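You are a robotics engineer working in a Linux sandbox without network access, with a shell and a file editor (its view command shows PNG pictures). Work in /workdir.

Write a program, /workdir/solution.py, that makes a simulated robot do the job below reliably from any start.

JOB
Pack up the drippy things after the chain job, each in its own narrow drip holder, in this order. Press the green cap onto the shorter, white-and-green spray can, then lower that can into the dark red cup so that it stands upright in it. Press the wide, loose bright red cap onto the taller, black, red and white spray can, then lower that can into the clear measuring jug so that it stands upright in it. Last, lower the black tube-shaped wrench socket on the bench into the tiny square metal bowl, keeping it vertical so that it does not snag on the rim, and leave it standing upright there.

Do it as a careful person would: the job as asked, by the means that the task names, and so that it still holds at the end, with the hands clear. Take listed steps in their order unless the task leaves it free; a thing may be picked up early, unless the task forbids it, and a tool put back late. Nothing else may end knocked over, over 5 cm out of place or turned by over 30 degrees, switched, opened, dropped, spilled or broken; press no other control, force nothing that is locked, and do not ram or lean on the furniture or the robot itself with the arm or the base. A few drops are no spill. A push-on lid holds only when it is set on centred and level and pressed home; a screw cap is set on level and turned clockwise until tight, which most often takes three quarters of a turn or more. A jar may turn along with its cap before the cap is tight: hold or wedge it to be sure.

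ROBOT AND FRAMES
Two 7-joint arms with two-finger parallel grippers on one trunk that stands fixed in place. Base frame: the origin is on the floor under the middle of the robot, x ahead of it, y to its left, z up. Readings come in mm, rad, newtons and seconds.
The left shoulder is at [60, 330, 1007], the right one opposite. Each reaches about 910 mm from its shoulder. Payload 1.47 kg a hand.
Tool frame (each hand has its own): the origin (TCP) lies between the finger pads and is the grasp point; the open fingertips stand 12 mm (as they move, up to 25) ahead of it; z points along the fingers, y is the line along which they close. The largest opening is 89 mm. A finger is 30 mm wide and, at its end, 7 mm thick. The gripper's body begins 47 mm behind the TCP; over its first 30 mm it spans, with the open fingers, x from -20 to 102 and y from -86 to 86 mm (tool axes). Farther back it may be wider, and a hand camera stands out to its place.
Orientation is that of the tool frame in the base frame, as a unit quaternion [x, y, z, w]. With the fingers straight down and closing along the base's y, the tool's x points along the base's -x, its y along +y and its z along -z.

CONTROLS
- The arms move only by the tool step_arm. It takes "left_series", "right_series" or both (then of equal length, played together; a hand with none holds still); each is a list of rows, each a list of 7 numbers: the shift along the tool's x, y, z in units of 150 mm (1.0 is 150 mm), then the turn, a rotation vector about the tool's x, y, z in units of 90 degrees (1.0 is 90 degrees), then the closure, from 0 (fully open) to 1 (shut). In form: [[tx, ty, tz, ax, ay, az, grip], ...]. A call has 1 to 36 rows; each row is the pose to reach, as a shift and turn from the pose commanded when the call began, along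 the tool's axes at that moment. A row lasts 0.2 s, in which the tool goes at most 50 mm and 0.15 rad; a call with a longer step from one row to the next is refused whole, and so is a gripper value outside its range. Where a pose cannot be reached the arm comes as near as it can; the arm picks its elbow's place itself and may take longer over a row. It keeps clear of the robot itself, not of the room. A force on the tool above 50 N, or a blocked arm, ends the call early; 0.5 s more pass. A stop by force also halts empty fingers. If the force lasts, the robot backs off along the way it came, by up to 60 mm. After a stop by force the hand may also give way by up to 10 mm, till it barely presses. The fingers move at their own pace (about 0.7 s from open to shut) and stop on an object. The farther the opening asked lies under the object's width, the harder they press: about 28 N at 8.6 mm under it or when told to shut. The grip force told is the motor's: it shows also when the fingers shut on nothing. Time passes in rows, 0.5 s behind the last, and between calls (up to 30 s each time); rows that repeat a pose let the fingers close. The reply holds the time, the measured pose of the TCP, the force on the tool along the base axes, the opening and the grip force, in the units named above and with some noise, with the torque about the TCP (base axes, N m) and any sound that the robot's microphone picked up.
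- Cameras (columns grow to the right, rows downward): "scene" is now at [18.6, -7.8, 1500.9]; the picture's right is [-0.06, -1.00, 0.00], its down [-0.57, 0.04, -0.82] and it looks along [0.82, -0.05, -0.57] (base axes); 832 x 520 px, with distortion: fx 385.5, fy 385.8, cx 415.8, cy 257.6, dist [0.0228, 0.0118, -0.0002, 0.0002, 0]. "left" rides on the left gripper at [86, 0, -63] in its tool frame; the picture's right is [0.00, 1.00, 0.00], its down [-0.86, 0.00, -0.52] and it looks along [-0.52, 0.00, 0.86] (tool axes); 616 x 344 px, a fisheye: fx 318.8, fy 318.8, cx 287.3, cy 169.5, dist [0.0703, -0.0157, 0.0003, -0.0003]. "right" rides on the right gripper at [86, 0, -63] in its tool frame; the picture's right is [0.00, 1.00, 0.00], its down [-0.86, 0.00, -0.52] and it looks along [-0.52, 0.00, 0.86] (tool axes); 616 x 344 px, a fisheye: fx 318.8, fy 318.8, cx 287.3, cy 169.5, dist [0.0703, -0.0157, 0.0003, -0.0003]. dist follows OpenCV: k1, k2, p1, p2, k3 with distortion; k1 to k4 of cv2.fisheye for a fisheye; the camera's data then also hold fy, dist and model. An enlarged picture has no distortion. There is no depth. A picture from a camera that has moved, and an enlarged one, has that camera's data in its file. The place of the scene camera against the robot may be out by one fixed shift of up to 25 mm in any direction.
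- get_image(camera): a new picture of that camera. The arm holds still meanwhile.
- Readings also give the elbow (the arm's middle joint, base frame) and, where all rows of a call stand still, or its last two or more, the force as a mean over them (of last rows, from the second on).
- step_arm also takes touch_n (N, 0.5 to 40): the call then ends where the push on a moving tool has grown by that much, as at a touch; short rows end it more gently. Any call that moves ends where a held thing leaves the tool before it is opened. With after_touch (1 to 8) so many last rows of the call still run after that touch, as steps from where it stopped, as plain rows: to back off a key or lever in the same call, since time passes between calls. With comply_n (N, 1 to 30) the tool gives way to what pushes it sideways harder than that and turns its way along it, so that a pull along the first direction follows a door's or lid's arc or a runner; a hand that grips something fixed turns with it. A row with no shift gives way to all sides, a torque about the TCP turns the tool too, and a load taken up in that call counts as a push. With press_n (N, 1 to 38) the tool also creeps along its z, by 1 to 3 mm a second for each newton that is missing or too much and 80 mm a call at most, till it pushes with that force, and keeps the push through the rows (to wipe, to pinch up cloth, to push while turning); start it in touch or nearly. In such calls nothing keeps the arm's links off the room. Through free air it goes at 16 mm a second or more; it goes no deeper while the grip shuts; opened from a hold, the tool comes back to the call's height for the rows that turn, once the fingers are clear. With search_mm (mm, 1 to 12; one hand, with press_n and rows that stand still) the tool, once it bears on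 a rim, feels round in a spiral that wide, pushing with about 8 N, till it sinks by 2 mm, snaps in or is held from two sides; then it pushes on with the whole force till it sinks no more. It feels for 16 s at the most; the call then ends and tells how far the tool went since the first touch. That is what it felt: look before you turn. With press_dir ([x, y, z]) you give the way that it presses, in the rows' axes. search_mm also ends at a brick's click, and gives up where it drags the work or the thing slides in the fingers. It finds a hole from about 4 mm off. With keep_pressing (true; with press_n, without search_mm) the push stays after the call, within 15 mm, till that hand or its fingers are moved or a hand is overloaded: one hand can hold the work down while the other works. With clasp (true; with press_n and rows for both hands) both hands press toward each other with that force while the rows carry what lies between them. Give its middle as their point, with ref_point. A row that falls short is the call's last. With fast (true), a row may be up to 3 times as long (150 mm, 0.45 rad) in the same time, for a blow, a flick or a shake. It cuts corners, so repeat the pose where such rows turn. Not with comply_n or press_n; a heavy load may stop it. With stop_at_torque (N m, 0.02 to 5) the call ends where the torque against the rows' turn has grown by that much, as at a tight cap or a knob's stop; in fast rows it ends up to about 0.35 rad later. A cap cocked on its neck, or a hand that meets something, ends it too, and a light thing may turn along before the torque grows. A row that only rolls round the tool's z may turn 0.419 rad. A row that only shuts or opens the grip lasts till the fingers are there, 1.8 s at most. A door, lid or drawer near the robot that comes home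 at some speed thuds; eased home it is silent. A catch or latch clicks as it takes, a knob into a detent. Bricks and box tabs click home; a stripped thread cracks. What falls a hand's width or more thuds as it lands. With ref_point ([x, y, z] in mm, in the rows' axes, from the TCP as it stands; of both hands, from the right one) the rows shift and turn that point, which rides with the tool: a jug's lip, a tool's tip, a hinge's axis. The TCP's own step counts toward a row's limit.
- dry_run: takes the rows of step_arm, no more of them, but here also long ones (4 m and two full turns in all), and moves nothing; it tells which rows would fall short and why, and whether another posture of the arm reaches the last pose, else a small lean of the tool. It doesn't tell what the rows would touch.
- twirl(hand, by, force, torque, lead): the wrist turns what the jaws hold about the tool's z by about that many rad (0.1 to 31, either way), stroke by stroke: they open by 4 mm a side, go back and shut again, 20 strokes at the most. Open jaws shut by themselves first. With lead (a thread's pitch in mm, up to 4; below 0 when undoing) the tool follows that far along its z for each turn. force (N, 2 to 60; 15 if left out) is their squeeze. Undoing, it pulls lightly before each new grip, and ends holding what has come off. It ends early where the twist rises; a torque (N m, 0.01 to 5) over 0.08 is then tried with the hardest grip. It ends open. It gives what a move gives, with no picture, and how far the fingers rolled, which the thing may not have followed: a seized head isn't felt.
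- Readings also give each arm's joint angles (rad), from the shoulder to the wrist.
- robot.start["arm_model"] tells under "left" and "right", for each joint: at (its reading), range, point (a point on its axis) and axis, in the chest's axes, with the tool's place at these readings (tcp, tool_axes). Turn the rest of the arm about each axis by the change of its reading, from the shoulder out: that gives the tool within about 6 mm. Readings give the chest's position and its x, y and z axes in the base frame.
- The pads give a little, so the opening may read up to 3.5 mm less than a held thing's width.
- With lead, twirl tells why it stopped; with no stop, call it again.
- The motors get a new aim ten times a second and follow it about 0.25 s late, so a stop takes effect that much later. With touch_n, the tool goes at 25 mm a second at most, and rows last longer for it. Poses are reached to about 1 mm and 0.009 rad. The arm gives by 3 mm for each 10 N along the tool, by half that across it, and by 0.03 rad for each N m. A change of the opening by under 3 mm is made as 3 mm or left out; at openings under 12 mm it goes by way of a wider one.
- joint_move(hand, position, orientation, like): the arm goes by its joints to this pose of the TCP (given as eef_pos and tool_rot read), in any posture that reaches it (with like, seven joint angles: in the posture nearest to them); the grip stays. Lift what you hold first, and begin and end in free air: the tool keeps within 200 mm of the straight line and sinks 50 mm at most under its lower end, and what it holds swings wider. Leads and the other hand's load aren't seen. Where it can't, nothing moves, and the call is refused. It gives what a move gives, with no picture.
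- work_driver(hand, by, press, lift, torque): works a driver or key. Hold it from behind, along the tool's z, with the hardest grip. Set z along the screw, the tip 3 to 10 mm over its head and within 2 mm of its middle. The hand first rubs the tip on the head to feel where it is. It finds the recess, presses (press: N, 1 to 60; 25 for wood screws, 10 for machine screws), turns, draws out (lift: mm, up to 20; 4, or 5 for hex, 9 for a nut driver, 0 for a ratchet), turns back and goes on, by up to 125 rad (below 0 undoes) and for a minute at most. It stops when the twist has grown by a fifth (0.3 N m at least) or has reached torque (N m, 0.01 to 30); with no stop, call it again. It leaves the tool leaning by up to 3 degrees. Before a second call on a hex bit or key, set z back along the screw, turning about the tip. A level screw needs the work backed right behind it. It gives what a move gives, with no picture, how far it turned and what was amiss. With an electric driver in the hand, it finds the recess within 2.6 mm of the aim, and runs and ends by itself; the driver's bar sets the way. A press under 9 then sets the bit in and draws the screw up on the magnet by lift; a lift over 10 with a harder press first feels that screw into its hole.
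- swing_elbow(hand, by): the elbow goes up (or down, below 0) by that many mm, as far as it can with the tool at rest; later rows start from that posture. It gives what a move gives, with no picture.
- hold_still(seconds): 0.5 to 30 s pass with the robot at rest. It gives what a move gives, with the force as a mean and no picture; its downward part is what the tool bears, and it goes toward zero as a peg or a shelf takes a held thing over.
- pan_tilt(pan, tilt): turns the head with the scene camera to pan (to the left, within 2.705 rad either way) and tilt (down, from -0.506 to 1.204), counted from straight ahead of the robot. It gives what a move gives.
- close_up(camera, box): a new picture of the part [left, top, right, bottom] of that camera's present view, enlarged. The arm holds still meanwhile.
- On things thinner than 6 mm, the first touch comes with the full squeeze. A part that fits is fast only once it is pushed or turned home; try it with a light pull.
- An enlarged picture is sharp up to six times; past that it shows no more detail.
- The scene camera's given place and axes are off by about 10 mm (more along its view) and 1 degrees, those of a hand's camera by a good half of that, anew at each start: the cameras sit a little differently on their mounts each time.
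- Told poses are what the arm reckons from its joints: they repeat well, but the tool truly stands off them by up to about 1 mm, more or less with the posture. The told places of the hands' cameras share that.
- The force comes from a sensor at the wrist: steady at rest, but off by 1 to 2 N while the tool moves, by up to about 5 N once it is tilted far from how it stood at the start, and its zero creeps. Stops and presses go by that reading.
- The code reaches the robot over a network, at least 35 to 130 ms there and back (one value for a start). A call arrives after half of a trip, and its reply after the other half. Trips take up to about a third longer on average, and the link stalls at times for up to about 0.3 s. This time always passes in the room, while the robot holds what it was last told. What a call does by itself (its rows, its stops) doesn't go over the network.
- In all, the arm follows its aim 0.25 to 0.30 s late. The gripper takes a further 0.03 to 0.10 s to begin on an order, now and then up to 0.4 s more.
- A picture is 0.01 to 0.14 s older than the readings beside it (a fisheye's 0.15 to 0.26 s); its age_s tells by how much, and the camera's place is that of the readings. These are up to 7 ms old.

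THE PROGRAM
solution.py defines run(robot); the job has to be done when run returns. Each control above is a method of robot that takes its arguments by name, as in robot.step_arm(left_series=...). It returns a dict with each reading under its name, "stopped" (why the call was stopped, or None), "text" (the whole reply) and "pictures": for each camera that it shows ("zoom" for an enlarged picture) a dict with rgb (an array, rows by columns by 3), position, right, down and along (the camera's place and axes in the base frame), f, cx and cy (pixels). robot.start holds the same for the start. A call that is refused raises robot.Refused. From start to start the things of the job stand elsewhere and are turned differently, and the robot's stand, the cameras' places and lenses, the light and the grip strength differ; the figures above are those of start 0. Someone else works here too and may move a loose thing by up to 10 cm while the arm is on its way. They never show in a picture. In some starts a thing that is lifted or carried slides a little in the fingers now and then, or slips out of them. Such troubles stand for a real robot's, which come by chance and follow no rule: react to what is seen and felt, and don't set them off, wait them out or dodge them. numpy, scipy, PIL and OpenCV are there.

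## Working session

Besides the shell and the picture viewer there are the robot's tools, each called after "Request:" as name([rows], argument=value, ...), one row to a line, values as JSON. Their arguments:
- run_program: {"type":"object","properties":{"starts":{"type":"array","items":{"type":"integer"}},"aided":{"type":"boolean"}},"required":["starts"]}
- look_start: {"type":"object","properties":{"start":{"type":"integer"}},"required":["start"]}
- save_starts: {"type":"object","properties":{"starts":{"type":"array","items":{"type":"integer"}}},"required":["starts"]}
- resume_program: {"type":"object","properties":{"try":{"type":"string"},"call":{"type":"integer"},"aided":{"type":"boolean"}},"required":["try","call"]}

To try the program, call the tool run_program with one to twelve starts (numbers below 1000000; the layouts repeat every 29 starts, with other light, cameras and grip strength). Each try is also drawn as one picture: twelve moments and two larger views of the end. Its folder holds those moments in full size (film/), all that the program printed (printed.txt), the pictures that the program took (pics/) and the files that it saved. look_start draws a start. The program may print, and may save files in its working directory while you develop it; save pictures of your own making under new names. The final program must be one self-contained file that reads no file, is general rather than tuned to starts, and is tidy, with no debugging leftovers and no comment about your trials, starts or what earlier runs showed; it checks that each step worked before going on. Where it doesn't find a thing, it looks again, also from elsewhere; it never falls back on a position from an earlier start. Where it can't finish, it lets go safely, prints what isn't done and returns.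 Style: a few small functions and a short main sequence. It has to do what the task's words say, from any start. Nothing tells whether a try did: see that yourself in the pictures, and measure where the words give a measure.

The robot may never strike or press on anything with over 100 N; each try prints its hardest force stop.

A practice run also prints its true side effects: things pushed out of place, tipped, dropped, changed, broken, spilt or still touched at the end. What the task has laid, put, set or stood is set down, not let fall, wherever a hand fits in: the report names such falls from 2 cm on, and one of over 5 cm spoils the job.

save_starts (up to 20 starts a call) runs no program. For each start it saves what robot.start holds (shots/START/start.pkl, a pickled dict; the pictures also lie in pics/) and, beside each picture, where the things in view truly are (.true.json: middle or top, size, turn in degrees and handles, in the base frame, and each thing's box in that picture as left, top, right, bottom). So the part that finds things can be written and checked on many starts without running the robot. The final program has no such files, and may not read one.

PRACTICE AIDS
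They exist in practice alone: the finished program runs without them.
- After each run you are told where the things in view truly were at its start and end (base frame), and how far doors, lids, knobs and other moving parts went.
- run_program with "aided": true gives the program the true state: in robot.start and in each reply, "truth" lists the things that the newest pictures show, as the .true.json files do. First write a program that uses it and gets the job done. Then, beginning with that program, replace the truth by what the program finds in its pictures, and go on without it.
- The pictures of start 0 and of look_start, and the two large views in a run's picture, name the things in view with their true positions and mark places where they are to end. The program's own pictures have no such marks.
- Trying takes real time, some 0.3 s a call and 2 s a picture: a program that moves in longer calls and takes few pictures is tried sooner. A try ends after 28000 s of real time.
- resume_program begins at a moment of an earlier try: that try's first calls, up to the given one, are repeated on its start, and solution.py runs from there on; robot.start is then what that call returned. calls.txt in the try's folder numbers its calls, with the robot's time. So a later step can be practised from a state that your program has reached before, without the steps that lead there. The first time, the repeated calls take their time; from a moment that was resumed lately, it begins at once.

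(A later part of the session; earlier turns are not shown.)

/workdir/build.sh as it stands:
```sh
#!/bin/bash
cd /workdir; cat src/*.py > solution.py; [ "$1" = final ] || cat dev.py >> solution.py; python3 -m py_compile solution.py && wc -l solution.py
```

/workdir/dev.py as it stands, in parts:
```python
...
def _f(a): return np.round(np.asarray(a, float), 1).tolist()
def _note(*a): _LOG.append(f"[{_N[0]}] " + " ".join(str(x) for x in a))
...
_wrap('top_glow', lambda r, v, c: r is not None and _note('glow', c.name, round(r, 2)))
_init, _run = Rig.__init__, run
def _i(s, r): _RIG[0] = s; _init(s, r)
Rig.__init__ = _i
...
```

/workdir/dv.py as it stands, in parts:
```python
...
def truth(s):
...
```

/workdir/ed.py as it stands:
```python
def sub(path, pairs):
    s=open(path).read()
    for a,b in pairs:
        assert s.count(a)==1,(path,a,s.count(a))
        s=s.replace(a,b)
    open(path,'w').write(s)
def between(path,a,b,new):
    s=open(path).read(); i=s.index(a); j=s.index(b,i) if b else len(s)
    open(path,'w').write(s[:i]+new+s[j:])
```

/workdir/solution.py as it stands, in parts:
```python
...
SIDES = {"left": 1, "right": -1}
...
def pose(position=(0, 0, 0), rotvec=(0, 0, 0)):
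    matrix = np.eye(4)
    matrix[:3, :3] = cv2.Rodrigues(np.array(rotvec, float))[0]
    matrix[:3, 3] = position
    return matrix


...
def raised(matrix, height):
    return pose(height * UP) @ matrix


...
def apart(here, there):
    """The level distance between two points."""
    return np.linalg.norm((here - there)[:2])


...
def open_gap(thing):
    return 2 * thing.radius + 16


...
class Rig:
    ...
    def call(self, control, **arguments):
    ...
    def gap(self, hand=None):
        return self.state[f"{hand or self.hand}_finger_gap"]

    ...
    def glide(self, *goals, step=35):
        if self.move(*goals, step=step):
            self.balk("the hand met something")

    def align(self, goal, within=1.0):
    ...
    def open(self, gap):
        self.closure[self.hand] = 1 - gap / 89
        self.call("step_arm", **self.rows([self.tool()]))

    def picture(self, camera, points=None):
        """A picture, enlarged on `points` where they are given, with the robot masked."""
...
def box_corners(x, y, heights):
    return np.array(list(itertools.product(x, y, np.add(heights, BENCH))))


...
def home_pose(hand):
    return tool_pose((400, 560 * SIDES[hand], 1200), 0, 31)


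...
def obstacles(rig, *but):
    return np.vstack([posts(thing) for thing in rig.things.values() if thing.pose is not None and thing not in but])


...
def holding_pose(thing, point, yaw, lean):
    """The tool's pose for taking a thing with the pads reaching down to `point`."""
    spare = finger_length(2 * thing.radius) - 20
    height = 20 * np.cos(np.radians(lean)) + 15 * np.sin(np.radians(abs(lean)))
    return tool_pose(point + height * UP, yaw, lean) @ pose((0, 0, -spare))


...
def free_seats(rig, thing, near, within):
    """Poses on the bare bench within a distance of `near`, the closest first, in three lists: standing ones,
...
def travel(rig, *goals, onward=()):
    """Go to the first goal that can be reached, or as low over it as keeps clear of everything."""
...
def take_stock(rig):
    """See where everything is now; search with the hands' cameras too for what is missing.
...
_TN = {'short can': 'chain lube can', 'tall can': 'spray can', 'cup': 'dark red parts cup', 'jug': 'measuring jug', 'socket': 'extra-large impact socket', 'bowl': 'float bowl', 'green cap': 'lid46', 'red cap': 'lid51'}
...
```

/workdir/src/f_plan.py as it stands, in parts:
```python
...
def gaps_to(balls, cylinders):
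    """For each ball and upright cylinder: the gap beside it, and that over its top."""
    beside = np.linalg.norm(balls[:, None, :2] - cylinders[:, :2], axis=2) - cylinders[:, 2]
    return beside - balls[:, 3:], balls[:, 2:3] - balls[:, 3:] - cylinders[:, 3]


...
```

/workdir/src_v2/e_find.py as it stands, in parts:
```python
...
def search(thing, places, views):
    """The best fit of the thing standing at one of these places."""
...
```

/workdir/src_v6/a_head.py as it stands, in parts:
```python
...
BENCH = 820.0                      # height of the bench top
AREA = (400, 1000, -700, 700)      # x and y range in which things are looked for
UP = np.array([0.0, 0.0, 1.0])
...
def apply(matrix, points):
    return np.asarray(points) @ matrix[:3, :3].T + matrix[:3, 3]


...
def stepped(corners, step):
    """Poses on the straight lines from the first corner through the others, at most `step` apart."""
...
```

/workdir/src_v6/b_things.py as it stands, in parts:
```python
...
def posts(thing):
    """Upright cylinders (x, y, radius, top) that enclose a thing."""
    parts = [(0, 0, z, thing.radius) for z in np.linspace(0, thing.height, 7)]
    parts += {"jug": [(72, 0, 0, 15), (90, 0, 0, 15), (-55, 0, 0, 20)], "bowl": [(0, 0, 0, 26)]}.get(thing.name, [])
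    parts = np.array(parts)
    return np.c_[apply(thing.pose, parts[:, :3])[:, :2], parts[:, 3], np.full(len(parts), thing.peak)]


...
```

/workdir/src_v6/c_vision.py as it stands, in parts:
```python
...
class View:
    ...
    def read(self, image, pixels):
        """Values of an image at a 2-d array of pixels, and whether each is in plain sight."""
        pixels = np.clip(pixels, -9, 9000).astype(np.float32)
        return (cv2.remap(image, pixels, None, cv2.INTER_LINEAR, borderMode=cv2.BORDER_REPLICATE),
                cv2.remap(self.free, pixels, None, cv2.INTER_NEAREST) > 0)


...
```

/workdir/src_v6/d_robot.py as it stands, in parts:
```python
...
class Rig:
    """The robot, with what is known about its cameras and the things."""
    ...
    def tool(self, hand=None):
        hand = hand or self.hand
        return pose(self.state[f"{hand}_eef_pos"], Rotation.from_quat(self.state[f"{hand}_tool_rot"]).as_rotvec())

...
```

```bash
cd /workdir && python3 - <<'E'
from ed import *
sub('dev.py',[("_init, _run = Rig.__init__, run\n",'''_glide = Rig.glide
def _g(rig, *goals, **k):
    if rig.held and len(goals) > 2:
        P = stepped([rig.tool(), *goals], 10); th = rig.held; M = np.array([apply(p @ rig.in_hand, th.height / 2 * UP) for p in P])
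        g = {o.name: round(gaps_to(np.c_[M, np.full(len(M), th.radius)], posts(o))[0].min()) for o in rig.things.values() if o is not th and o.pose is not None}
        room = ndimage.map_coordinates(rig.room, (M[:, :2] - AREA[::2]).T / 5, order=0) - th.radius
        _note('carry', th.name, _f(M[0]), _f(M[len(M) // 2]), _f(M[-1]), 'foot', round(M[:, 2].max() - th.height / 2 - BENCH), {n: v for n, v in g.items() if v < 15}, 'room', round(room[len(M) // 2:].min()))
    return _glide(rig, *goals, **k)
Rig.glide = _g
_init, _run = Rig.__init__, run
''')])
E
./build.sh; awk 'length>120' src/*.py
```

```text
1477 solution.py
```

Request:
run_program(starts=[230,227,216,103,226,7,224,218], aided=true)

```text
start 230: the program ran to its end; ended at 381 s after 274 calls; force stops 0; side effects: none; picture: runs/040_start230/film.png
truly, at the start (base frame, mm): chain lube can middle [559.0, 186.0, 901.0], turned 1.0 degrees; dark red parts cup middle [830.0, 72.0, 843.0], turned -15.0 degrees; spray can middle [723.0, -204.0, 909.0], turned 50.0 degrees; measuring jug middle [532.0, -132.0, 892.0], turned -114.0 degrees; extra-large impact socket middle [666.0, 71.0, 840.0], turned 153.0 degrees; float bowl middle [669.0, 159.0, 832.0], turned -112.0 degrees
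truly, at the end (base frame, mm): chain lube can middle [832.0, 70.0, 905.0], turned -11.0 degrees; dark red parts cup middle [830.0, 72.0, 843.0], turned -15.0 degrees; spray can middle [539.0, -117.0, 913.0], turned 59.0 degrees; measuring jug middle [532.0, -132.0, 892.0], turned -114.0 degrees; extra-large impact socket middle [669.0, 158.0, 844.0], turned 147.0 degrees; float bowl middle [669.0, 159.0, 832.0], turned -112.0 degrees
truly, parts that move: left workbench drawer slides from 0 (shut) to 545 (open) mm: 0 at the start, 0 to 0 on the way, 0 at the end; right workbench drawer slides from 0 (shut) to 545 (open) mm: 0 at the start, 0 to 0 on the way, 0 at the end

start 227: the program ran to its end; ended at 325 s after 240 calls; force stops 0; side effects: none; picture: runs/040_start227/film.png
truly, at the start (base frame, mm): chain lube can middle [540.0, 247.0, 901.0], turned -131.0 degrees; dark red parts cup middle [683.0, 110.0, 843.0], turned 177.0 degrees; spray can middle [514.0, -497.0, 909.0], turned 107.0 degrees; measuring jug middle [584.0, -168.0, 892.0], turned -9.0 degrees; extra-large impact socket middle [662.0, 368.0, 840.0], turned 154.0 degrees; float bowl middle [448.0, -27.0, 832.0], turned 158.0 degrees
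truly, at the end (base frame, mm): chain lube can middle [681.0, 111.0, 905.0], turned -150.0 degrees; dark red parts cup middle [683.0, 110.0, 843.0], turned 177.0 degrees; spray can middle [570.0, -168.0, 913.0], turned 147.0 degrees; measuring jug middle [584.0, -168.0, 892.0], turned -9.0 degrees; extra-large impact socket middle [448.0, -28.0, 844.0], turned 114.0 degrees; float bowl middle [448.0, -27.0, 832.0], turned 158.0 degrees
truly, parts that move: left workbench drawer slides from 0 (shut) to 545 (open) mm: 0 at the start, 0 to 0 on the way, 0 at the end; right workbench drawer slides from 0 (shut) to 545 (open) mm: 0 at the start, 0 to 0 on the way, 0 at the end

start 216: the program ran to its end; ended at 515 s after 375 calls; force stops 0; side effects: spray paint/cap on the floor; picture: runs/040_start216/film.png
truly, at the start (base frame, mm): chain lube can middle [589.0, 438.0, 901.0], turned 7.0 degrees; dark red parts cup middle [781.0, 109.0, 843.0], turned 8.0 degrees; spray can middle [697.0, -422.0, 909.0], turned -2.0 degrees; measuring jug middle [555.0, -101.0, 892.0], turned -12.0 degrees; extra-large impact socket middle [791.0, 23.0, 840.0], turned 69.0 degrees; float bowl middle [523.0, 155.0, 832.0], turned 95.0 degrees
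truly, at the end (base frame, mm): chain lube can middle [782.0, 107.0, 905.0], turned -25.0 degrees; dark red parts cup middle [781.0, 109.0, 843.0], turned 8.0 degrees; spray can middle [697.0, -422.0, 909.0], turned -2.0 degrees; measuring jug middle [555.0, -101.0, 892.0], turned -12.0 degrees; extra-large impact socket middle [791.0, 23.0, 840.0], turned 69.0 degrees; float bowl middle [523.0, 155.0, 832.0], turned 95.0 degrees
truly, parts that move: left workbench drawer slides from 0 (shut) to 545 (open) mm: 0 at the start, 0 to 0 on the way, 0 at the end; right workbench drawer slides from 0 (shut) to 545 (open) mm: 0 at the start, 0 to 0 on the way, 0 at the end
the red cap has left the fingers
the red cap is not found
the red cap is not found
the red cap is not found
the red cap is not found
the red cap is not found
the red cap is not found
not done: red cap to tall can
not done: tall can to jug
not done: socket to bowl

start 103: the program ran to its end; ended at 430 s after 295 calls; force stops 0; side effects: none; picture: runs/040_start103/film.png
truly, at the start (base frame, mm): chain lube can middle [530.0, 232.0, 901.0], turned -127.0 degrees; dark red parts cup middle [812.0, 97.0, 843.0], turned -149.0 degrees; spray can middle [674.0, -277.0, 909.0], turned -91.0 degrees; measuring jug middle [636.0, 10.0, 892.0], turned 84.0 degrees; extra-large impact socket middle [657.0, 147.0, 840.0], turned 9.0 degrees; float bowl middle [526.0, -164.0, 832.0], turned -143.0 degrees
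truly, at the end (base frame, mm): chain lube can middle [813.0, 97.0, 905.0], turned 178.0 degrees; dark red parts cup middle [812.0, 97.0, 843.0], turned -149.0 degrees; spray can middle [635.0, -4.0, 913.0], turned -61.0 degrees; measuring jug middle [636.0, 10.0, 892.0], turned 84.0 degrees; extra-large impact socket middle [526.0, -165.0, 844.0], turned 38.0 degrees; float bowl middle [526.0, -164.0, 832.0], turned -143.0 degrees
truly, parts that move: left workbench drawer slides from 0 (shut) to 545 (open) mm: 0 at the start, 0 to 0 on the way, 0 at the end; right workbench drawer slides from 0 (shut) to 545 (open) mm: 0 at the start, 0 to 0 on the way, 0 at the end
the red cap has left the fingers

start 226: the program ran to its end; ended at 373 s after 271 calls; force stops 0; side effects: none; picture: runs/040_start226/film.png
truly, at the start (base frame, mm): chain lube can middle [467.0, 218.0, 901.0], turned 97.0 degrees; dark red parts cup middle [757.0, 70.0, 843.0], turned 159.0 degrees; spray can middle [646.0, -396.0, 909.0], turned 104.0 degrees; measuring jug middle [591.0, -159.0, 892.0], turned 83.0 degrees; extra-large impact socket middle [481.0, 129.0, 840.0], turned -93.0 degrees; float bowl middle [618.0, 58.0, 832.0], turned 94.0 degrees
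truly, at the end (base frame, mm): chain lube can middle [756.0, 71.0, 905.0], turned 57.0 degrees; dark red parts cup middle [757.0, 70.0, 843.0], turned 159.0 degrees; spray can middle [590.0, -173.0, 913.0], turned 135.0 degrees; measuring jug middle [591.0, -159.0, 892.0], turned 83.0 degrees; extra-large impact socket middle [617.0, 58.0, 844.0], turned -110.0 degrees; float bowl middle [618.0, 58.0, 832.0], turned 94.0 degrees
truly, parts that move: left workbench drawer slides from 0 (shut) to 545 (open) mm: 0 at the start, 0 to 0 on the way, 0 at the end; right workbench drawer slides from 0 (shut) to 545 (open) mm: 0 at the start, 0 to 0 on the way, 0 at the end

start 7: the program ran to its end; ended at 354 s after 254 calls; force stops 0; side effects: none; picture: runs/040_start7/film.png
truly, at the start (base frame, mm): chain lube can middle [580.0, 201.0, 901.0], turned 146.0 degrees; dark red parts cup middle [872.0, 112.0, 843.0], turned -82.0 degrees; spray can middle [622.0, -210.0, 909.0], turned -122.0 degrees; measuring jug middle [704.0, -45.0, 892.0], turned 0.0 degrees; extra-large impact socket middle [560.0, 391.0, 840.0], turned 64.0 degrees; float bowl middle [563.0, 81.0, 832.0], turned -77.0 degrees
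truly, at the end (base frame, mm): chain lube can middle [874.0, 112.0, 905.0], turned 133.0 degrees; dark red parts cup middle [872.0, 112.0, 843.0], turned -82.0 degrees; spray can middle [688.0, -42.0, 913.0], turned -110.0 degrees; measuring jug middle [704.0, -45.0, 892.0], turned 0.0 degrees; extra-large impact socket middle [563.0, 82.0, 844.0], turned 24.0 degrees; float bowl middle [563.0, 81.0, 832.0], turned -77.0 degrees
truly, parts that move: left workbench drawer slides from 0 (shut) to 545 (open) mm: 0 at the start, 0 to 0 on the way, 0 at the end; right workbench drawer slides from 0 (shut) to 545 (open) mm: 0 at the start, 0 to 0 on the way, 0 at the end

start 224: the program ran to its end; ended at 520 s after 389 calls; force stops 0; side effects: spray paint/cap on the floor; picture: runs/040_start224/film.png
truly, at the start (base frame, mm): chain lube can middle [573.0, 150.0, 901.0], turned 35.0 degrees; dark red parts cup middle [888.0, 76.0, 843.0], turned -167.0 degrees; spray can middle [606.0, -235.0, 909.0], turned 117.0 degrees; measuring jug middle [704.0, -95.0, 892.0], turned 0.0 degrees; extra-large impact socket middle [796.0, 51.0, 840.0], turned 161.0 degrees; float bowl middle [693.0, 256.0, 832.0], turned 82.0 degrees
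truly, at the end (base frame, mm): chain lube can middle [889.0, 76.0, 905.0], turned 25.0 degrees; dark red parts cup middle [888.0, 76.0, 843.0], turned -167.0 degrees; spray can middle [606.0, -235.0, 909.0], turned 117.0 degrees; measuring jug middle [704.0, -95.0, 892.0], turned 0.0 degrees; extra-large impact socket middle [796.0, 51.0, 840.0], turned 161.0 degrees; float bowl middle [693.0, 256.0, 832.0], turned 82.0 degrees
truly, parts that move: left workbench drawer slides from 0 (shut) to 545 (open) mm: 0 at the start, 0 to 0 on the way, 0 at the end; right workbench drawer slides from 0 (shut) to 545 (open) mm: 0 at the start, 0 to 0 on the way, 0 at the end
the red cap has left the fingers
the red cap is not found
the red cap is not found
the red cap is not found
the red cap is not found
the red cap is not found
the red cap is not found
not done: red cap to tall can
not done: tall can to jug
not done: socket to bowl

start 218: the program ran to its end; ended at 458 s after 311 calls; force stops 0; side effects: none; picture: runs/040_start218/film.png
truly, at the start (base frame, mm): chain lube can middle [502.0, 258.0, 901.0], turned 54.0 degrees; dark red parts cup middle [784.0, 11.0, 843.0], turned -91.0 degrees; spray can middle [720.0, -232.0, 909.0], turned 38.0 degrees; measuring jug middle [586.0, -229.0, 892.0], turned 95.0 degrees; extra-large impact socket middle [553.0, 109.0, 840.0], turned 12.0 degrees; float bowl middle [648.0, 143.0, 832.0], turned 82.0 degrees
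truly, at the end (base frame, mm): chain lube can middle [785.0, 12.0, 905.0], turned 29.0 degrees; dark red parts cup middle [784.0, 11.0, 843.0], turned -91.0 degrees; spray can middle [587.0, -244.0, 913.0], turned 38.0 degrees; measuring jug middle [586.0, -229.0, 892.0], turned 96.0 degrees; extra-large impact socket middle [648.0, 143.0, 844.0], turned 97.0 degrees; float bowl middle [648.0, 143.0, 832.0], turned 82.0 degrees; lid middle [587.0, -244.0, 997.0], turned -47.0 degrees
truly, parts that move: left workbench drawer slides from 0 (shut) to 545 (open) mm: 0 at the start, 0 to 0 on the way, 0 at the end; right workbench drawer slides from 0 (shut) to 545 (open) mm: 0 at the start, 0 to 0 on the way, 0 at the end
the short can has left the fingers
```

```bash
cd /workdir; python3 t47.py | grep ^040; for s in 216 224 103 218; do echo == $s; grep -v "find \|glow" runs/040_start$s/log.txt | grep -m1 -B5 -A1 "left the fingers" | cut -c1-200; grep -A45 -m1 "left the fingers" runs/040_start$s/log.txt | grep -m1 "find red cap" | cut -c1-200; done; grep -h "carry short" runs/040_*/log.txt | cut -c1-170
```

```text
040_start103 red cap step_arm from [ 590. -370.  875.] at [ 597. -312. 1029.] lean 30 gap 62.4 -> ('509.9, -326.3, 820.0', '0')
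040_start216 red cap step_arm from [ 589. -372.  873.] at [ 623. -411. 1042.] lean 30 gap 62.3 -> MISSING
040_start218 short can step_arm from [497. 255. 962.] at [ 656. -116. 1014.] lean 68 gap 57.6 -> ('640.5, -66.2, 820.0', '0')
040_start224 red cap step_arm from [ 639. -371.  873.] at [ 566. -288. 1039.] lean 30 gap 61.7 -> MISSING
== 216
[135] weight red cap -0.1
[136] seat red cap [697.1, -424.0, 967.5] up 1.0 lean 30.1 yaw -10.0
[136] carry red cap [589.6, -371.9, 876.1] [604.8, -389.7, 967.7] [622.6, -410.8, 1038.3] foot 193 {'tall can': 11} room -33
[137] step_arm t 195.7 right [622.8, -410.8, 1042.5] F [0.7, -0.5, 0.2] gap 62.3   the held thing left the tool; the commanded pose is now the thud []
[138] step_arm t 196.7 right [622.9, -410.6, 1042.5] F [0.9, -0.2, 0.6] gap 81.3   thud, thud []
[138] TROUBLE the red cap has left the fingers
[173] TROUBLE the red cap is not found
[173] find red cap MISSING ([622.9, -411.2, 820.0], 0.0) [-0.05, 0.04, 0.04, 0.04] err [32.9, -40.2, -23.5] truetilt 0
== 224
[151] weight red cap 1.0
[152] seat red cap [605.1, -235.5, 967.5] up 1.0 lean 30.1 yaw 9.8
[152] carry red cap [639.9, -371.4, 876.2] [611.5, -339.4, 1012.9] [530.6, -248.3, 1038.3] foot 193 {'tall can': 0} room -33
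[153] step_arm t 223.5 right [565.8, -288.1, 1038.8] F [0.6, 0.8, -1.1] gap 61.7   the held thing left the tool; the commanded pose is now the thud []
[154] step_arm t 224.5 right [565.6, -288.0, 1038.7] F [0.9, 1.0, -1.0] gap 81.5   thud, thud []
[154] TROUBLE the red cap has left the fingers
[190] TROUBLE the red cap is not found
[190] find red cap MISSING ([566.3, -288.2, 820.0], 0.0) [-0.04, 0.05, 0.05, 0.05] err [-73.7, 82.8, -23.5] truetilt 0
== 103
[135] hold red cap [0.21, 0.23, 0.2, 0.17] grip [-1.0, -0.1, 30.1] tilt 0.1 err [0.5, 0.2, -0.0] truetilt 0
[135] weight red cap 0.3
[136] seat red cap [674.2, -276.6, 967.5] up 1.0 lean 30.1 yaw 9.9
[136] carry red cap [590.5, -369.8, 877.0] [595.0, -332.9, 968.2] [600.3, -289.4, 1038.3] foot 193 {'tall can': 10} room -28
[137] step_arm t 210.2 right [596.9, -311.6, 1028.8] F [-0.1, 0.5, 0.5] gap 62.4   the held thing left the tool; the commanded pose is now the thud []
[138] TROUBLE the red cap has left the fingers
[174] plan red cap [509.4, -326.3, 850.2] right lean 30.0 yaw -0.0
[173] find red cap  ([509.9, -326.3, 820.0], 0.0) [-0.04, 0.26, 0.11, 0.1] err [-0.1, -0.3, -0.5] truetilt 0
== 218
[112] hold short can [0.14, 0.16, 0.14, 0.08] grip [-4.7, -5.1, 106.6] tilt 0.1 err [0.6, 0.5, 0.7] truetilt 0
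[112] weight short can 3.0
[113] seat short can [783.5, 11.5, 824.0] up 1.0 lean 67.9 yaw 10.0
[113] carry short can [501.6, 260.5, 952.8] [546.1, 12.5, 958.2] [699.3, -145.4, 1014.8] foot 107 {'socket': -6} room 28
[114] step_arm t 178.8 right [655.9, -115.8, 1013.5] F [-1.3, 0.4, 0.4] gap 57.6   the held thing left the tool; the commanded pose is now the  []
[115] TROUBLE the short can has left the fingers
[150] plan short can [634.9, -63.0, 926.0] left lean 68.0 yaw -30.0
[149] find red cap  ([590.0, -369.9, 820.0], 0.0) [0.19] err [0.0, 0.1, -0.5] truetilt 0
[97] carry short can [528.7, 232.5, 947.8] [636.8, 265.7, 957.6] [743.7, 299.0, 967.5] foot 60 {} room -8
[101] carry short can [743.7, 299.4, 968.0] [716.4, 173.5, 967.3] [812.1, 97.7, 967.3] foot 60 {'cup': -78} room -33
[97] carry short can [585.9, 433.3, 952.8] [709.0, 398.6, 958.1] [726.2, 277.3, 966.8] foot 59 {} room 12
[101] carry short can [726.3, 277.6, 967.1] [633.1, 145.5, 967.1] [781.7, 108.3, 967.3] foot 60 {'cup': -78} room -33
[113] carry short can [501.6, 260.5, 952.8] [546.1, 12.5, 958.2] [699.3, -145.4, 1014.8] foot 107 {'socket': -6} room 28
[167] carry short can [640.2, -66.7, 947.8] [709.8, 51.9, 962.9] [775.2, 163.6, 967.5] foot 60 {'cup': 6} room 10
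[171] carry short can [774.6, 164.3, 967.9] [906.3, 91.5, 967.3] [783.3, 11.5, 967.3] foot 60 {'cup': -78} room -33
[112] carry short can [572.1, 149.4, 947.5] [757.5, 179.0, 956.7] [934.9, 207.3, 967.3] foot 60 {} room 9
[116] carry short can [934.7, 207.4, 967.3] [791.2, 180.6, 967.3] [887.4, 75.1, 967.3] foot 60 {'cup': -78} room -33
[111] carry short can [466.8, 219.2, 947.5] [521.8, 215.1, 960.6] [569.3, 211.2, 967.3] foot 60 {} room -8
[115] carry short can [569.2, 210.8, 967.6] [669.1, 136.5, 967.3] [756.6, 71.4, 967.3] foot 60 {'cup': -78} room -33
[97] carry short can [539.5, 249.5, 952.8] [543.9, 26.4, 957.7] [751.8, -9.6, 999.7] foot 92 {} room 27
[101] carry short can [752.6, -8.9, 1000.9] [616.8, -3.5, 991.2] [681.9, 111.8, 967.3] foot 93 {'cup': -78} room -33
[114] carry short can [558.2, 185.0, 947.6] [722.1, 194.1, 957.3] [877.7, 202.8, 967.7] foot 60 {'bowl': -25} room 7
[118] carry short can [878.1, 202.7, 966.6] [793.4, 155.3, 966.5] [829.8, 70.8, 967.3] foot 60 {'cup': -78} room -33
[97] carry short can [576.9, 201.7, 947.3] [765.8, 84.6, 962.8] [920.0, 243.8, 967.2] foot 60 {'cup': -43} room -33
[101] carry short can [920.0, 243.3, 967.9] [774.5, 211.3, 967.3] [872.2, 112.1, 967.3] foot 60 {'cup': -78} room -33
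```

```bash
cd /workdir && grep -h "carry .* cap" runs/040_*/log.txt | cut -c1-170; ls runs/040_start216/film runs/040_start224/film
```

```text
[55] carry green cap [600.4, 349.8, 876.2] [567.7, 322.9, 1008.7] [469.6, 242.2, 1017.6] foot 175 {'short can': -19} room -33
[59] carry green cap [469.4, 242.9, 1018.1] [507.2, 236.3, 1017.6] [529.9, 232.4, 1017.6] foot 175 {'short can': -65} room -23
[136] carry red cap [590.5, -369.8, 877.0] [595.0, -332.9, 968.2] [600.3, -289.4, 1038.3] foot 193 {'tall can': 10} room -28
[191] carry red cap [508.9, -326.1, 876.1] [550.8, -309.3, 967.7] [600.2, -289.4, 1038.3] foot 193 {'tall can': 11} room -23
[195] carry red cap [599.1, -288.2, 1037.5] [646.1, -281.1, 1038.3] [674.3, -276.8, 1038.3] foot 193 {'tall can': -65} room -28
[56] carry green cap [601.7, 350.0, 874.3] [588.4, 358.9, 1013.8] [495.3, 421.1, 1017.6] foot 175 {'short can': 2} room -33
[60] carry green cap [495.7, 420.5, 1017.6] [552.5, 430.8, 1017.6] [590.4, 437.6, 1017.6] foot 175 {'short can': -65} room -33
[136] carry red cap [589.6, -371.9, 876.1] [604.8, -389.7, 967.7] [622.6, -410.8, 1038.3] foot 193 {'tall can': 11} room -33
[55] carry green cap [599.9, 350.8, 874.7] [519.5, 363.3, 977.9] [440.6, 268.6, 1017.6] foot 175 {'short can': -4} room -33
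[59] carry green cap [440.3, 268.4, 1018.0] [478.6, 262.3, 1017.6] [501.6, 258.6, 1017.6] foot 175 {'short can': -65} room -33
[206] carry red cap [590.1, -370.0, 878.3] [664.5, -351.8, 992.0] [625.5, -247.8, 1038.3] foot 193 {'tall can': 12, 'jug': -53} room 13
[210] carry red cap [624.0, -248.5, 1038.3] [681.6, -238.2, 1038.3] [720.0, -231.3, 1038.3] foot 193 {'tall can': -65, 'jug': -55} room -33
[55] carry green cap [648.5, 348.7, 872.5] [574.8, 262.3, 974.5] [501.1, 175.8, 1017.6] foot 175 {'short can': 7} room -33
[59] carry green cap [501.0, 177.0, 1019.0] [545.4, 159.8, 1017.6] [572.1, 149.4, 1017.6] foot 176 {'short can': -65} room -33
[152] carry red cap [639.9, -371.4, 876.2] [611.5, -339.4, 1012.9] [530.6, -248.3, 1038.3] foot 193 {'tall can': 0} room -33
[55] carry green cap [549.0, 350.8, 874.2] [499.0, 316.5, 994.7] [395.0, 245.2, 1017.6] foot 175 {'short can': -3} room -33
[59] carry green cap [394.8, 245.4, 1017.3] [439.5, 229.0, 1017.6] [466.2, 219.2, 1017.6] foot 175 {'short can': -65} room -23
[152] carry red cap [541.1, -369.8, 877.6] [550.2, -374.7, 966.0] [562.4, -381.1, 1038.3] foot 193 {} room -33
[156] carry red cap [562.4, -381.6, 1038.4] [611.2, -389.7, 1038.3] [646.1, -395.4, 1038.3] foot 193 {'tall can': -65} room -33
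[55] carry green cap [548.3, 351.7, 873.2] [473.9, 336.5, 960.7] [464.1, 261.2, 1017.6] foot 175 {'short can': 11} room 2
[59] carry green cap [463.7, 261.4, 1017.0] [510.7, 253.1, 1017.6] [539.0, 248.2, 1017.6] foot 175 {'short can': -65} room -12
[137] carry red cap [539.7, -369.9, 876.5] [510.5, -400.3, 999.8] [443.3, -470.4, 1038.3] foot 193 {'tall can': 4} room -26
[141] carry red cap [444.7, -470.8, 1038.6] [487.9, -486.9, 1038.3] [513.8, -496.6, 1038.3] foot 193 {'tall can': -65} room -33
[55] carry green cap [599.0, 348.6, 872.7] [548.4, 288.2, 969.3] [484.8, 212.3, 1017.6] foot 175 {'short can': 9} room -23
[59] carry green cap [484.8, 211.5, 1018.1] [530.8, 195.0, 1017.6] [558.5, 185.1, 1017.6] foot 175 {'short can': -65} room -33
[155] carry red cap [589.6, -371.6, 876.5] [616.8, -299.9, 965.1] [647.9, -217.9, 1038.3] foot 193 {'tall can': 11} room 10
[159] carry red cap [648.2, -218.3, 1038.6] [694.8, -210.0, 1038.3] [722.7, -205.0, 1038.3] foot 193 {'tall can': -65} room -33
[55] carry green cap [649.3, 399.6, 872.8] [589.2, 322.8, 969.6] [505.0, 215.4, 1017.6] foot 175 {'short can': 3} room -33
[59] carry green cap [503.6, 215.6, 1017.6] [551.0, 206.4, 1017.6] [579.4, 201.0, 1017.6] foot 175 {'short can': -65} room -33
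[136] carry red cap [640.5, -320.2, 876.1] [625.0, -304.1, 1028.6] [547.6, -223.5, 1038.3] foot 193 {'tall can': -2} room -33
[140] carry red cap [547.5, -224.7, 1037.8] [594.0, -215.5, 1038.3] [621.9, -210.0, 1038.3] foot 193 {'tall can': -65} room -28
runs/040_start216/film:
00_0s.png
01_17s.png
02_46s.png
03_94s.png
04_118s.png
05_149s.png
06_175s.png
07_220s.png
08_276s.png
09_348s.png
10_431s.png
11_515s.png

runs/040_start224/film:
00_0s.png
01_18s.png
02_44s.png
03_89s.png
04_115s.png
05_146s.png
06_183s.png
07_233s.png
08_295s.png
09_347s.png
10_430s.png
11_520s.png
```

```bash
cd /workdir && cat > harness5.py <<'E'


# ======== test harness: let caps go from several heights by opening the fingers, and note where they end
def _true_cap(rig, cap):
    rig.picture("scene", box_corners((420, 950), (0, 700) if cap.name == "green cap" else (-700, 0), (0, 60)))
    t = rig.robot.truth.get(_TN[cap.name])
    return (np.array(t['centre'], float), t['tilt']) if t else (None, None)
def _run(robot):
    rig = Rig(robot); take_stock(rig)
    for name, hand in (("green cap", "left"), ("red cap", "right")):
        cap = rig.things[name]; rig.hand = hand; side = SIDES[hand]
        for h, v in ((190, 0), (120, 0), (190, 1), (190, 0), (60, 1), (190, 1), (190, 0), (190, 1)):
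            try:
                seats = free_seats(rig, cap, np.array((620, 520 * side, BENCH)), np.inf)[0]
                spot = min(seats[::13], key=lambda s: apart(s[:3, 3], np.array((620, 480 * side, 0))) + 3 * max(0, 130 - gaps_to(np.array([[*s[:3, 3], 0]]), obstacles(rig, cap))[0].min()))[:3, 3]
                take = holding_pose(cap, cap.foot + 4.5 * UP, 0, 30)
                rig.open(open_gap(cap)); travel(rig, take); rig.align(take); rig.open(0)
                rig.held, rig.in_hand = cap, np.linalg.inv(rig.tool()) @ cap.pose
                rig.open(rig.gap() - 3); rig.glide(raised(take, 30))
                goal = pose(spot - cap.foot * (1, 1, 0) - BENCH * UP + h * UP) @ take
                travel(rig, raised(goal, -50 * v)); rig.held = None
                g = 1 - 72 / 89
                if v:
                    rows = rig.rows(stepped([rig.tool(), raised(goal, 50)], 34))
                    for r in rows[hand + '_series']: r[6] = g
                    rig.closure[hand] = g; rig.call("step_arm", **rows)
                else: rig.open(72)
                rig.glide(raised(rig.tool(), max(0, 1100 - rig.tool()[2, 3]))); rig.glide(home_pose(hand))
                rig.robot.truth.pop(_TN[name], None)
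                c, tilt = _true_cap(rig, cap)
                _note('DROP', name, 'h', h, 'rising', v, 'moved', None if c is None else _f((c - spot)[:2]), 'tilt', tilt)
                if c is None or tilt > 10: break
                cap.pose = pose((c[0], c[1], BENCH))
            except Trouble as e:
                _note('SKIP', e); rig.held = None; break
E
./build.sh; cat harness5.py >> solution.py
```

```text
1477 solution.py
```

Request:
run_program(starts=[235,229,233], aided=true)

```text
start 235: the program ran to its end; ended at 192 s after 103 calls; force stops 0; side effects: spray paint/cap on the floor; lubricant can/cap was dropped, not set down; spray paint/cap was dropped, not set down; picture: runs/041_start235/film.png
truly, at the start (base frame, mm): chain lube can middle [669.0, 206.0, 901.0], turned -76.0 degrees; dark red parts cup middle [882.0, 78.0, 843.0], turned 148.0 degrees; spray can middle [594.0, -176.0, 909.0], turned -139.0 degrees; measuring jug middle [662.0, 68.0, 892.0], turned -9.0 degrees; extra-large impact socket middle [586.0, -37.0, 840.0], turned 94.0 degrees; float bowl middle [748.0, -195.0, 832.0], turned -11.0 degrees
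truly, at the end (base frame, mm): chain lube can middle [669.0, 206.0, 901.0], turned -76.0 degrees; dark red parts cup middle [882.0, 78.0, 843.0], turned 148.0 degrees; spray can middle [594.0, -176.0, 909.0], turned -139.0 degrees; measuring jug middle [662.0, 68.0, 892.0], turned -9.0 degrees; extra-large impact socket middle [586.0, -37.0, 840.0], turned 94.0 degrees; float bowl middle [748.0, -195.0, 832.0], turned -11.0 degrees
truly, parts that move: left workbench drawer slides from 0 (shut) to 545 (open) mm: 0 at the start, 0 to 0 on the way, 0 at the end; right workbench drawer slides from 0 (shut) to 545 (open) mm: 0 at the start, 0 to 0 on the way, 0 at the end

start 229: the program ran to its end; ended at 148 s after 82 calls; force stops 0; side effects: spray paint/cap on the floor; lubricant can/cap was dropped, not set down; spray paint/cap was dropped, not set down; picture: runs/041_start229/film.png
truly, at the start (base frame, mm): chain lube can middle [682.0, 237.0, 901.0], turned -143.0 degrees; dark red parts cup middle [706.0, 112.0, 843.0], turned -178.0 degrees; spray can middle [512.0, -165.0, 909.0], turned 106.0 degrees; measuring jug middle [558.0, 17.0, 892.0], turned -92.0 degrees; extra-large impact socket middle [491.0, 322.0, 840.0], turned -122.0 degrees; float bowl middle [594.0, 307.0, 832.0], turned -108.0 degrees
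truly, at the end (base frame, mm): chain lube can middle [682.0, 237.0, 901.0], turned -143.0 degrees; dark red parts cup middle [706.0, 112.0, 843.0], turned -178.0 degrees; spray can middle [512.0, -165.0, 909.0], turned 106.0 degrees; measuring jug middle [558.0, 17.0, 892.0], turned -92.0 degrees; extra-large impact socket middle [491.0, 322.0, 840.0], turned -122.0 degrees; float bowl middle [594.0, 307.0, 832.0], turned -108.0 degrees; lid middle [499.0, 651.0, 853.0], turned 34.0 degrees
truly, parts that move: right workbench drawer slides from 0 (shut) to 545 (open) mm: 0 at the start, 0 to 0 on the way, 0 at the end; left workbench drawer slides from 0 (shut) to 545 (open) mm: 0 at the start, 0 to 0 on the way, 0 at the end

start 233: the program ran to its end; ended at 174 s after 93 calls; force stops 0; side effects: spray paint/cap on the floor; spray paint/cap was dropped, not set down; lubricant can/cap was dropped, not set down; picture: runs/041_start233/film.png
truly, at the start (base frame, mm): chain lube can middle [528.0, 186.0, 901.0], turned 47.0 degrees; dark red parts cup middle [790.0, 124.0, 843.0], turned 39.0 degrees; spray can middle [601.0, -278.0, 909.0], turned 154.0 degrees; measuring jug middle [634.0, -129.0, 892.0], turned -21.0 degrees; extra-large impact socket middle [632.0, 246.0, 840.0], turned 60.0 degrees; float bowl middle [681.0, 25.0, 832.0], turned -115.0 degrees
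truly, at the end (base frame, mm): chain lube can middle [528.0, 186.0, 901.0], turned 47.0 degrees; dark red parts cup middle [790.0, 124.0, 843.0], turned 39.0 degrees; spray can middle [601.0, -278.0, 909.0], turned 154.0 degrees; measuring jug middle [634.0, -129.0, 892.0], turned -21.0 degrees; extra-large impact socket middle [632.0, 246.0, 840.0], turned 60.0 degrees; float bowl middle [681.0, 25.0, 832.0], turned -115.0 degrees; lid middle [540.0, 360.0, 843.0], turned -44.0 degrees
truly, parts that move: right workbench drawer slides from 0 (shut) to 545 (open) mm: 0 at the start, 0 to 0 on the way, 0 at the end; left workbench drawer slides from 0 (shut) to 545 (open) mm: 0 at the start, 0 to 0 on the way, 0 at the end
```

```bash
cd /workdir && grep -h "DROP\|SKIP\|Error" runs/041_*/log.txt; ./build.sh final
```

```text
[48] DROP green cap h 190 rising 0 moved [27.0, -5.0] tilt 0
[59] DROP green cap h 120 rising 0 moved [11.0, -3.0] tilt 0
[70] DROP green cap h 190 rising 1 moved [-101.0, 151.0] tilt 90
[82] DROP red cap h 190 rising 0 moved None tilt None
[48] DROP green cap h 190 rising 0 moved [1.0, -1.0] tilt 0
[60] DROP green cap h 120 rising 0 moved [4.0, -1.0] tilt 0
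[71] DROP green cap h 190 rising 1 moved [-78.0, -61.0] tilt 0
[82] DROP green cap h 190 rising 0 moved [-60.0, -140.0] tilt 180
[93] DROP red cap h 190 rising 0 moved None tilt None
[48] DROP green cap h 190 rising 0 moved [-11.0, 2.0] tilt 0
[59] DROP green cap h 120 rising 0 moved [-24.0, -5.0] tilt 0
[70] DROP green cap h 190 rising 1 moved [-86.0, -89.0] tilt 0
[81] DROP green cap h 190 rising 0 moved None tilt None
[92] DROP red cap h 190 rising 0 moved [-16.0, 7.0] tilt 0
[103] DROP red cap h 120 rising 0 moved None tilt None
1402 solution.py
```

```bash
cd /workdir && cat > t48.py <<'E'
import glob,re,collections,numpy as np,sys
T={'green cap':'short can','red cap':'tall can','short can':'cup','tall can':'jug','socket':'bowl'}
E=collections.defaultdict(list)
def err(l):
    m=re.search(r'err \[(.*?),(.*?),',l); return np.array([float(m.group(1)),float(m.group(2))]) if m else None
for pre in sys.argv[1:]:
 for f in sorted(glob.glob(f'runs/{pre}_*/log.txt')):
    L=open(f).read().split('\n')
    for i,l in enumerate(L):
        m=re.match(r'\[\d+\] seat (.*?) \[',l)
        if not m: continue
        n=m.group(1); t=T[n]
        a=next((err(x) for x in L[i::-1] if f'find {t} ' in x),None); seq=[a]; h=None
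        for x in L[i+1:]:
            if 'TROUBLE' in x or ' plan ' in x or 'the force on' in x: break
            if f'find {t} ' in x: seq.append(err(x))
            if f'hold {n}' in x: h=err(x)
        if len(seq)==3 and all(s is not None for s in seq) and h is not None:
            a,b,c=seq; b0=2*b-a; c0=2*c-b
            E[t].append([np.linalg.norm(v) for v in (a,b0,c0,c,c-h,(a+c0)/2-h,a-h)])
print('survey  lookout  above  final | relative: final  no-lookout  survey-only')
for t,v in E.items():
    v=np.array(v); print(t,len(v),'mean',v.mean(0).round(1),'max',v.max(0).round(1))
E
python3 t48.py 034 037 038 040; grep -h "carry tall" runs/040_*/log.txt | cut -c1-150
```

```text
survey  lookout  above  final | relative: final  no-lookout  survey-only
short can 36 mean [0.9 1.  1.1 1.  0.7 0.7 0.8] max [1.7 2.5 2.3 2.  1.8 1.8 1.6]
cup 40 mean [1.  1.  4.4 2.7 2.7 2.7 1.1] max [  2.    2.2 133.6  67.4  71.7  71.7   9.9]
tall can 48 mean [1.  0.9 1.  0.9 0.9 1.  1. ] max [2.8 1.9 2.5 2.2 1.8 2.2 2.6]
jug 33 mean [1.6 1.7 1.5 1.4 1.3 1.3 1.3] max [2.7 2.8 2.6 2.5 2.1 2.1 2.1]
bowl 45 mean [0.9 1.1 1.3 0.9 1.8 1.9 1.9] max [2.1 2.8 3.1 2.  6.4 6.1 5.7]
[232] carry tall can [673.2, -276.5, 949.7] [607.4, -168.3, 1022.2] [541.5, -60.1, 1079.2] foot 160 {'bowl': 8} room 24
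[236] carry tall can [541.5, -61.2, 1079.9] [555.3, 35.7, 1079.2] [635.5, -5.3, 1079.2] foot 161 {'jug': -92} room 47
[249] carry tall can [718.0, -230.9, 949.2] [622.8, -363.8, 1047.2] [479.5, -262.3, 1079.2] foot 160 {'jug': 1} room -33
[253] carry tall can [479.4, -262.3, 1078.7] [527.5, -176.2, 1079.0] [587.6, -243.8, 1079.2] foot 160 {'jug': -92} room 27
[209] carry tall can [645.6, -394.9, 949.8] [570.8, -306.0, 1056.6] [488.4, -208.0, 1079.2] foot 160 {'jug': 7} room 5
[213] carry tall can [489.2, -208.0, 1077.7] [521.0, -116.0, 1078.5] [590.2, -172.4, 1079.2] foot 160 {'jug': -92} room 57
[179] carry tall can [512.7, -495.4, 949.7] [489.6, -349.1, 1020.6] [466.3, -202.7, 1079.2] foot 160 {'jug': 13} room -12
[183] carry tall can [467.0, -203.1, 1078.1] [551.3, -254.4, 1078.7] [570.2, -165.4, 1079.3] foot 160 {'jug': -92} room 47
[213] carry tall can [722.8, -205.4, 950.0] [554.0, -304.0, 1023.3] [434.7, -156.2, 1079.2] foot 160 {'jug': -9} room -33
[217] carry tall can [435.3, -155.4, 1079.9] [493.4, -134.8, 1079.3] [538.6, -118.7, 1079.2] foot 161 {'jug': -92} room -13
[193] carry tall can [622.4, -209.4, 950.0] [607.3, -150.5, 1022.4] [589.4, -81.0, 1079.2] foot 160 {'jug': 6} room 17
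[197] carry tall can [589.4, -81.7, 1078.9] [672.9, -131.7, 1079.1] [690.7, -44.0, 1079.2] foot 160 {'jug': -92} room 63
```

```bash
cd /workdir && grep -n -B6 -A3 "cup is not where" runs/037_start103/log.txt | cut -c1-170; grep -h "find cup" runs/03[478]_*/log.txt runs/040_*/log.txt | awk '{print}' | python3 -c "
import sys,re
for l in sys.stdin:
    m=re.search(r'err \[(.*?),(.*?),',l)
    if m and abs(float(m[1]))+abs(float(m[2]))>5: print(l.strip()[:150])"; grep -n "def best_fits" -B32 -A22 src/c_vision.py
```

```text
47-[108] weight short can 2.9
48-[109] seat short can [812.2, 98.1, 824.0] up 1.0 lean 68.2 yaw -29.8
49-[113] hold short can [-0.06, -0.04, -0.04, -0.04] grip [-0.5, -0.3, 103.9] tilt 0.4 err [12.5, -6.6, 45.5] truetilt 6
50-[113] find cup  ([812.2, 98.1, 820.0], 0.0) [0.08, -0.03] err [0.2, 1.1, -0.5] truetilt 0
51-[117] hold short can [-0.07, 0.09, 0.06, -0.03] grip [5.2, 1.7, 150.8] tilt 0.7 err [9.2, -3.0, -2.1] truetilt 6
52-[117] find cup MISSING ([812.2, 98.1, 820.0], 0.0) [-0.04, -0.07, -0.08] err [-5.8, 67.1, -0.5] truetilt 0
53:[117] TROUBLE the cup is not where it was
54-[120] find tall can  ([674.2, -276.5, 820.0], 0.0) [0.18] err [0.2, 0.5, 0.5] truetilt 0
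55-[120] find red cap  ([591.0, -370.2, 820.0], 0.0) [0.34] err [1.0, -0.2, -0.5] truetilt 0
56-[120] find cup MISSING ([812.2, 98.1, 820.0], 0.0) [0.04, -0.04, -0.04] err [-5.8, 67.1, -0.5] truetilt 0
[117] find cup MISSING ([812.2, 98.1, 820.0], 0.0) [-0.04, -0.07, -0.08] err [-5.8, 67.1, -0.5] truetilt 0
[120] find cup MISSING ([812.2, 98.1, 820.0], 0.0) [0.04, -0.04, -0.04] err [-5.8, 67.1, -0.5] truetilt 0
121-    slope = np.linalg.norm(np.gradient(strips[seen], offsets[1] - offsets[0], axis=1), axis=2)
122-    floor = 0.03 if thing.colour == "clear" else 0.08
123-    strength = (slope / (ndimage.maximum_filter1d(slope, 13, axis=1) + floor)) ** 2
124-    moves = np.stack([np.sum((view.project(points + step) - pixels) * across, 1) for step in np.eye(3)], 1)
125-    return points[seen], np.minimum(shown[seen], 1), strength, (moves / scale ** 2)[seen]
126-
127-
128-def fit(thing, start, views, freedoms, reach=4.0):
129-    """From a start pose, move a thing till its outline lies on the pictures' edges.
130-    Tell how much better than by chance it does (None where it is hidden), and the pose.
131-
132-    Each freedom is a likely (shift, turn about the thing's middle) in base axes."""
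133-    thing, freedoms = replace(thing, pose=start), np.array(freedoms)
134-    offsets = np.arange(-14, 14.1, 0.25, np.float32)
135-    for blurs in (np.geomspace(reach, 1.2, 20), np.geomspace(1.2, 0.5, 20)):
136-        points, shown, strength, moves = map(np.vstack, zip(*[edge_strength(view, thing, offsets) for view in views]))
137-        if shown.sum() < 30:
138-            return None, start
139-        strength *= shown / shown.mean()
140-        gains = np.hstack([moves, np.cross(points - thing.middle, moves)]) @ freedoms.T
141-        amount = np.zeros(len(freedoms))
142-        for blur in blurs.tolist():
143-            gaps = offsets - np.float32(gains @ amount)[:, None]
144-            weights = strength * np.exp(-0.5 * (gaps / blur) ** 2) * (5 / blur / len(points))
145-            stiffness = gains.T * weights.sum(1) @ gains + np.eye(len(amount))
146-            amount += 1.7 * np.linalg.solve(stiffness, gains.T @ (weights * gaps).sum(1) - amount)
147-        shift, turn = np.split(amount @ freedoms, 2)
148-        thing.pose = pose(thing.middle + shift, turn) @ pose(-thing.middle) @ thing.pose
149-    contrast = strength[np.abs(gaps) < 0.7].mean() - strength[np.abs(gaps) > 2].mean()
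150-    return float(contrast - 0.8 / np.sqrt(shown.sum())), thing.pose
151-
152-
153:def best_fits(thing, starts, views, freedoms):
154-    """The (score, pose) that each start leads to, the best first."""
155-    fits = [fit(thing, start, views, freedoms) for start in starts]
156-    return sorted([found for found in fits if found[0]], key=lambda found: -found[0]) + [(0, None)]
157-
158-
159-def colour_evidence(view, colour):
160-    """How much each pixel has the named colour (0 to 1), judged against that of the wood."""
161-    red, yellow, bright = (tint(cv2.GaussianBlur(view.image, (0, 0), 1)) - view.wood).transpose(2, 0, 1)
162-    dull = np.minimum(-red - yellow - 0.14, 0.15 - np.abs(red + 0.12))
163-    margin = {"green": -red - 0.3,
164-              "red": np.minimum(red / 3 - 0.25, yellow + 0.22),
165-              "crimson": np.minimum(red - 0.2, -yellow - 0.2),
166-              "grey": np.minimum(-red - yellow - 0.25, 0.15 - np.abs(red + 0.2)),
167-              "black": np.minimum(dull, -bright / 3 - 0.17),
168-              "dull": dull}[colour]
169-    return np.clip(0.5 + 8 * margin, 0, 1).astype(np.float32)
170-
171-
172-def top_glow(view, cap):
173-    """How much brighter than its wall a cap's upper end shows, or None where either is hidden."""
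174-    toward = np.arctan2(*(view.eye - cap.middle)[1::-1])
175-    ring = np.array([(np.cos(toward + turn), np.sin(toward + turn), 0) for turn in np.linspace(-3, 3, 25)])
```

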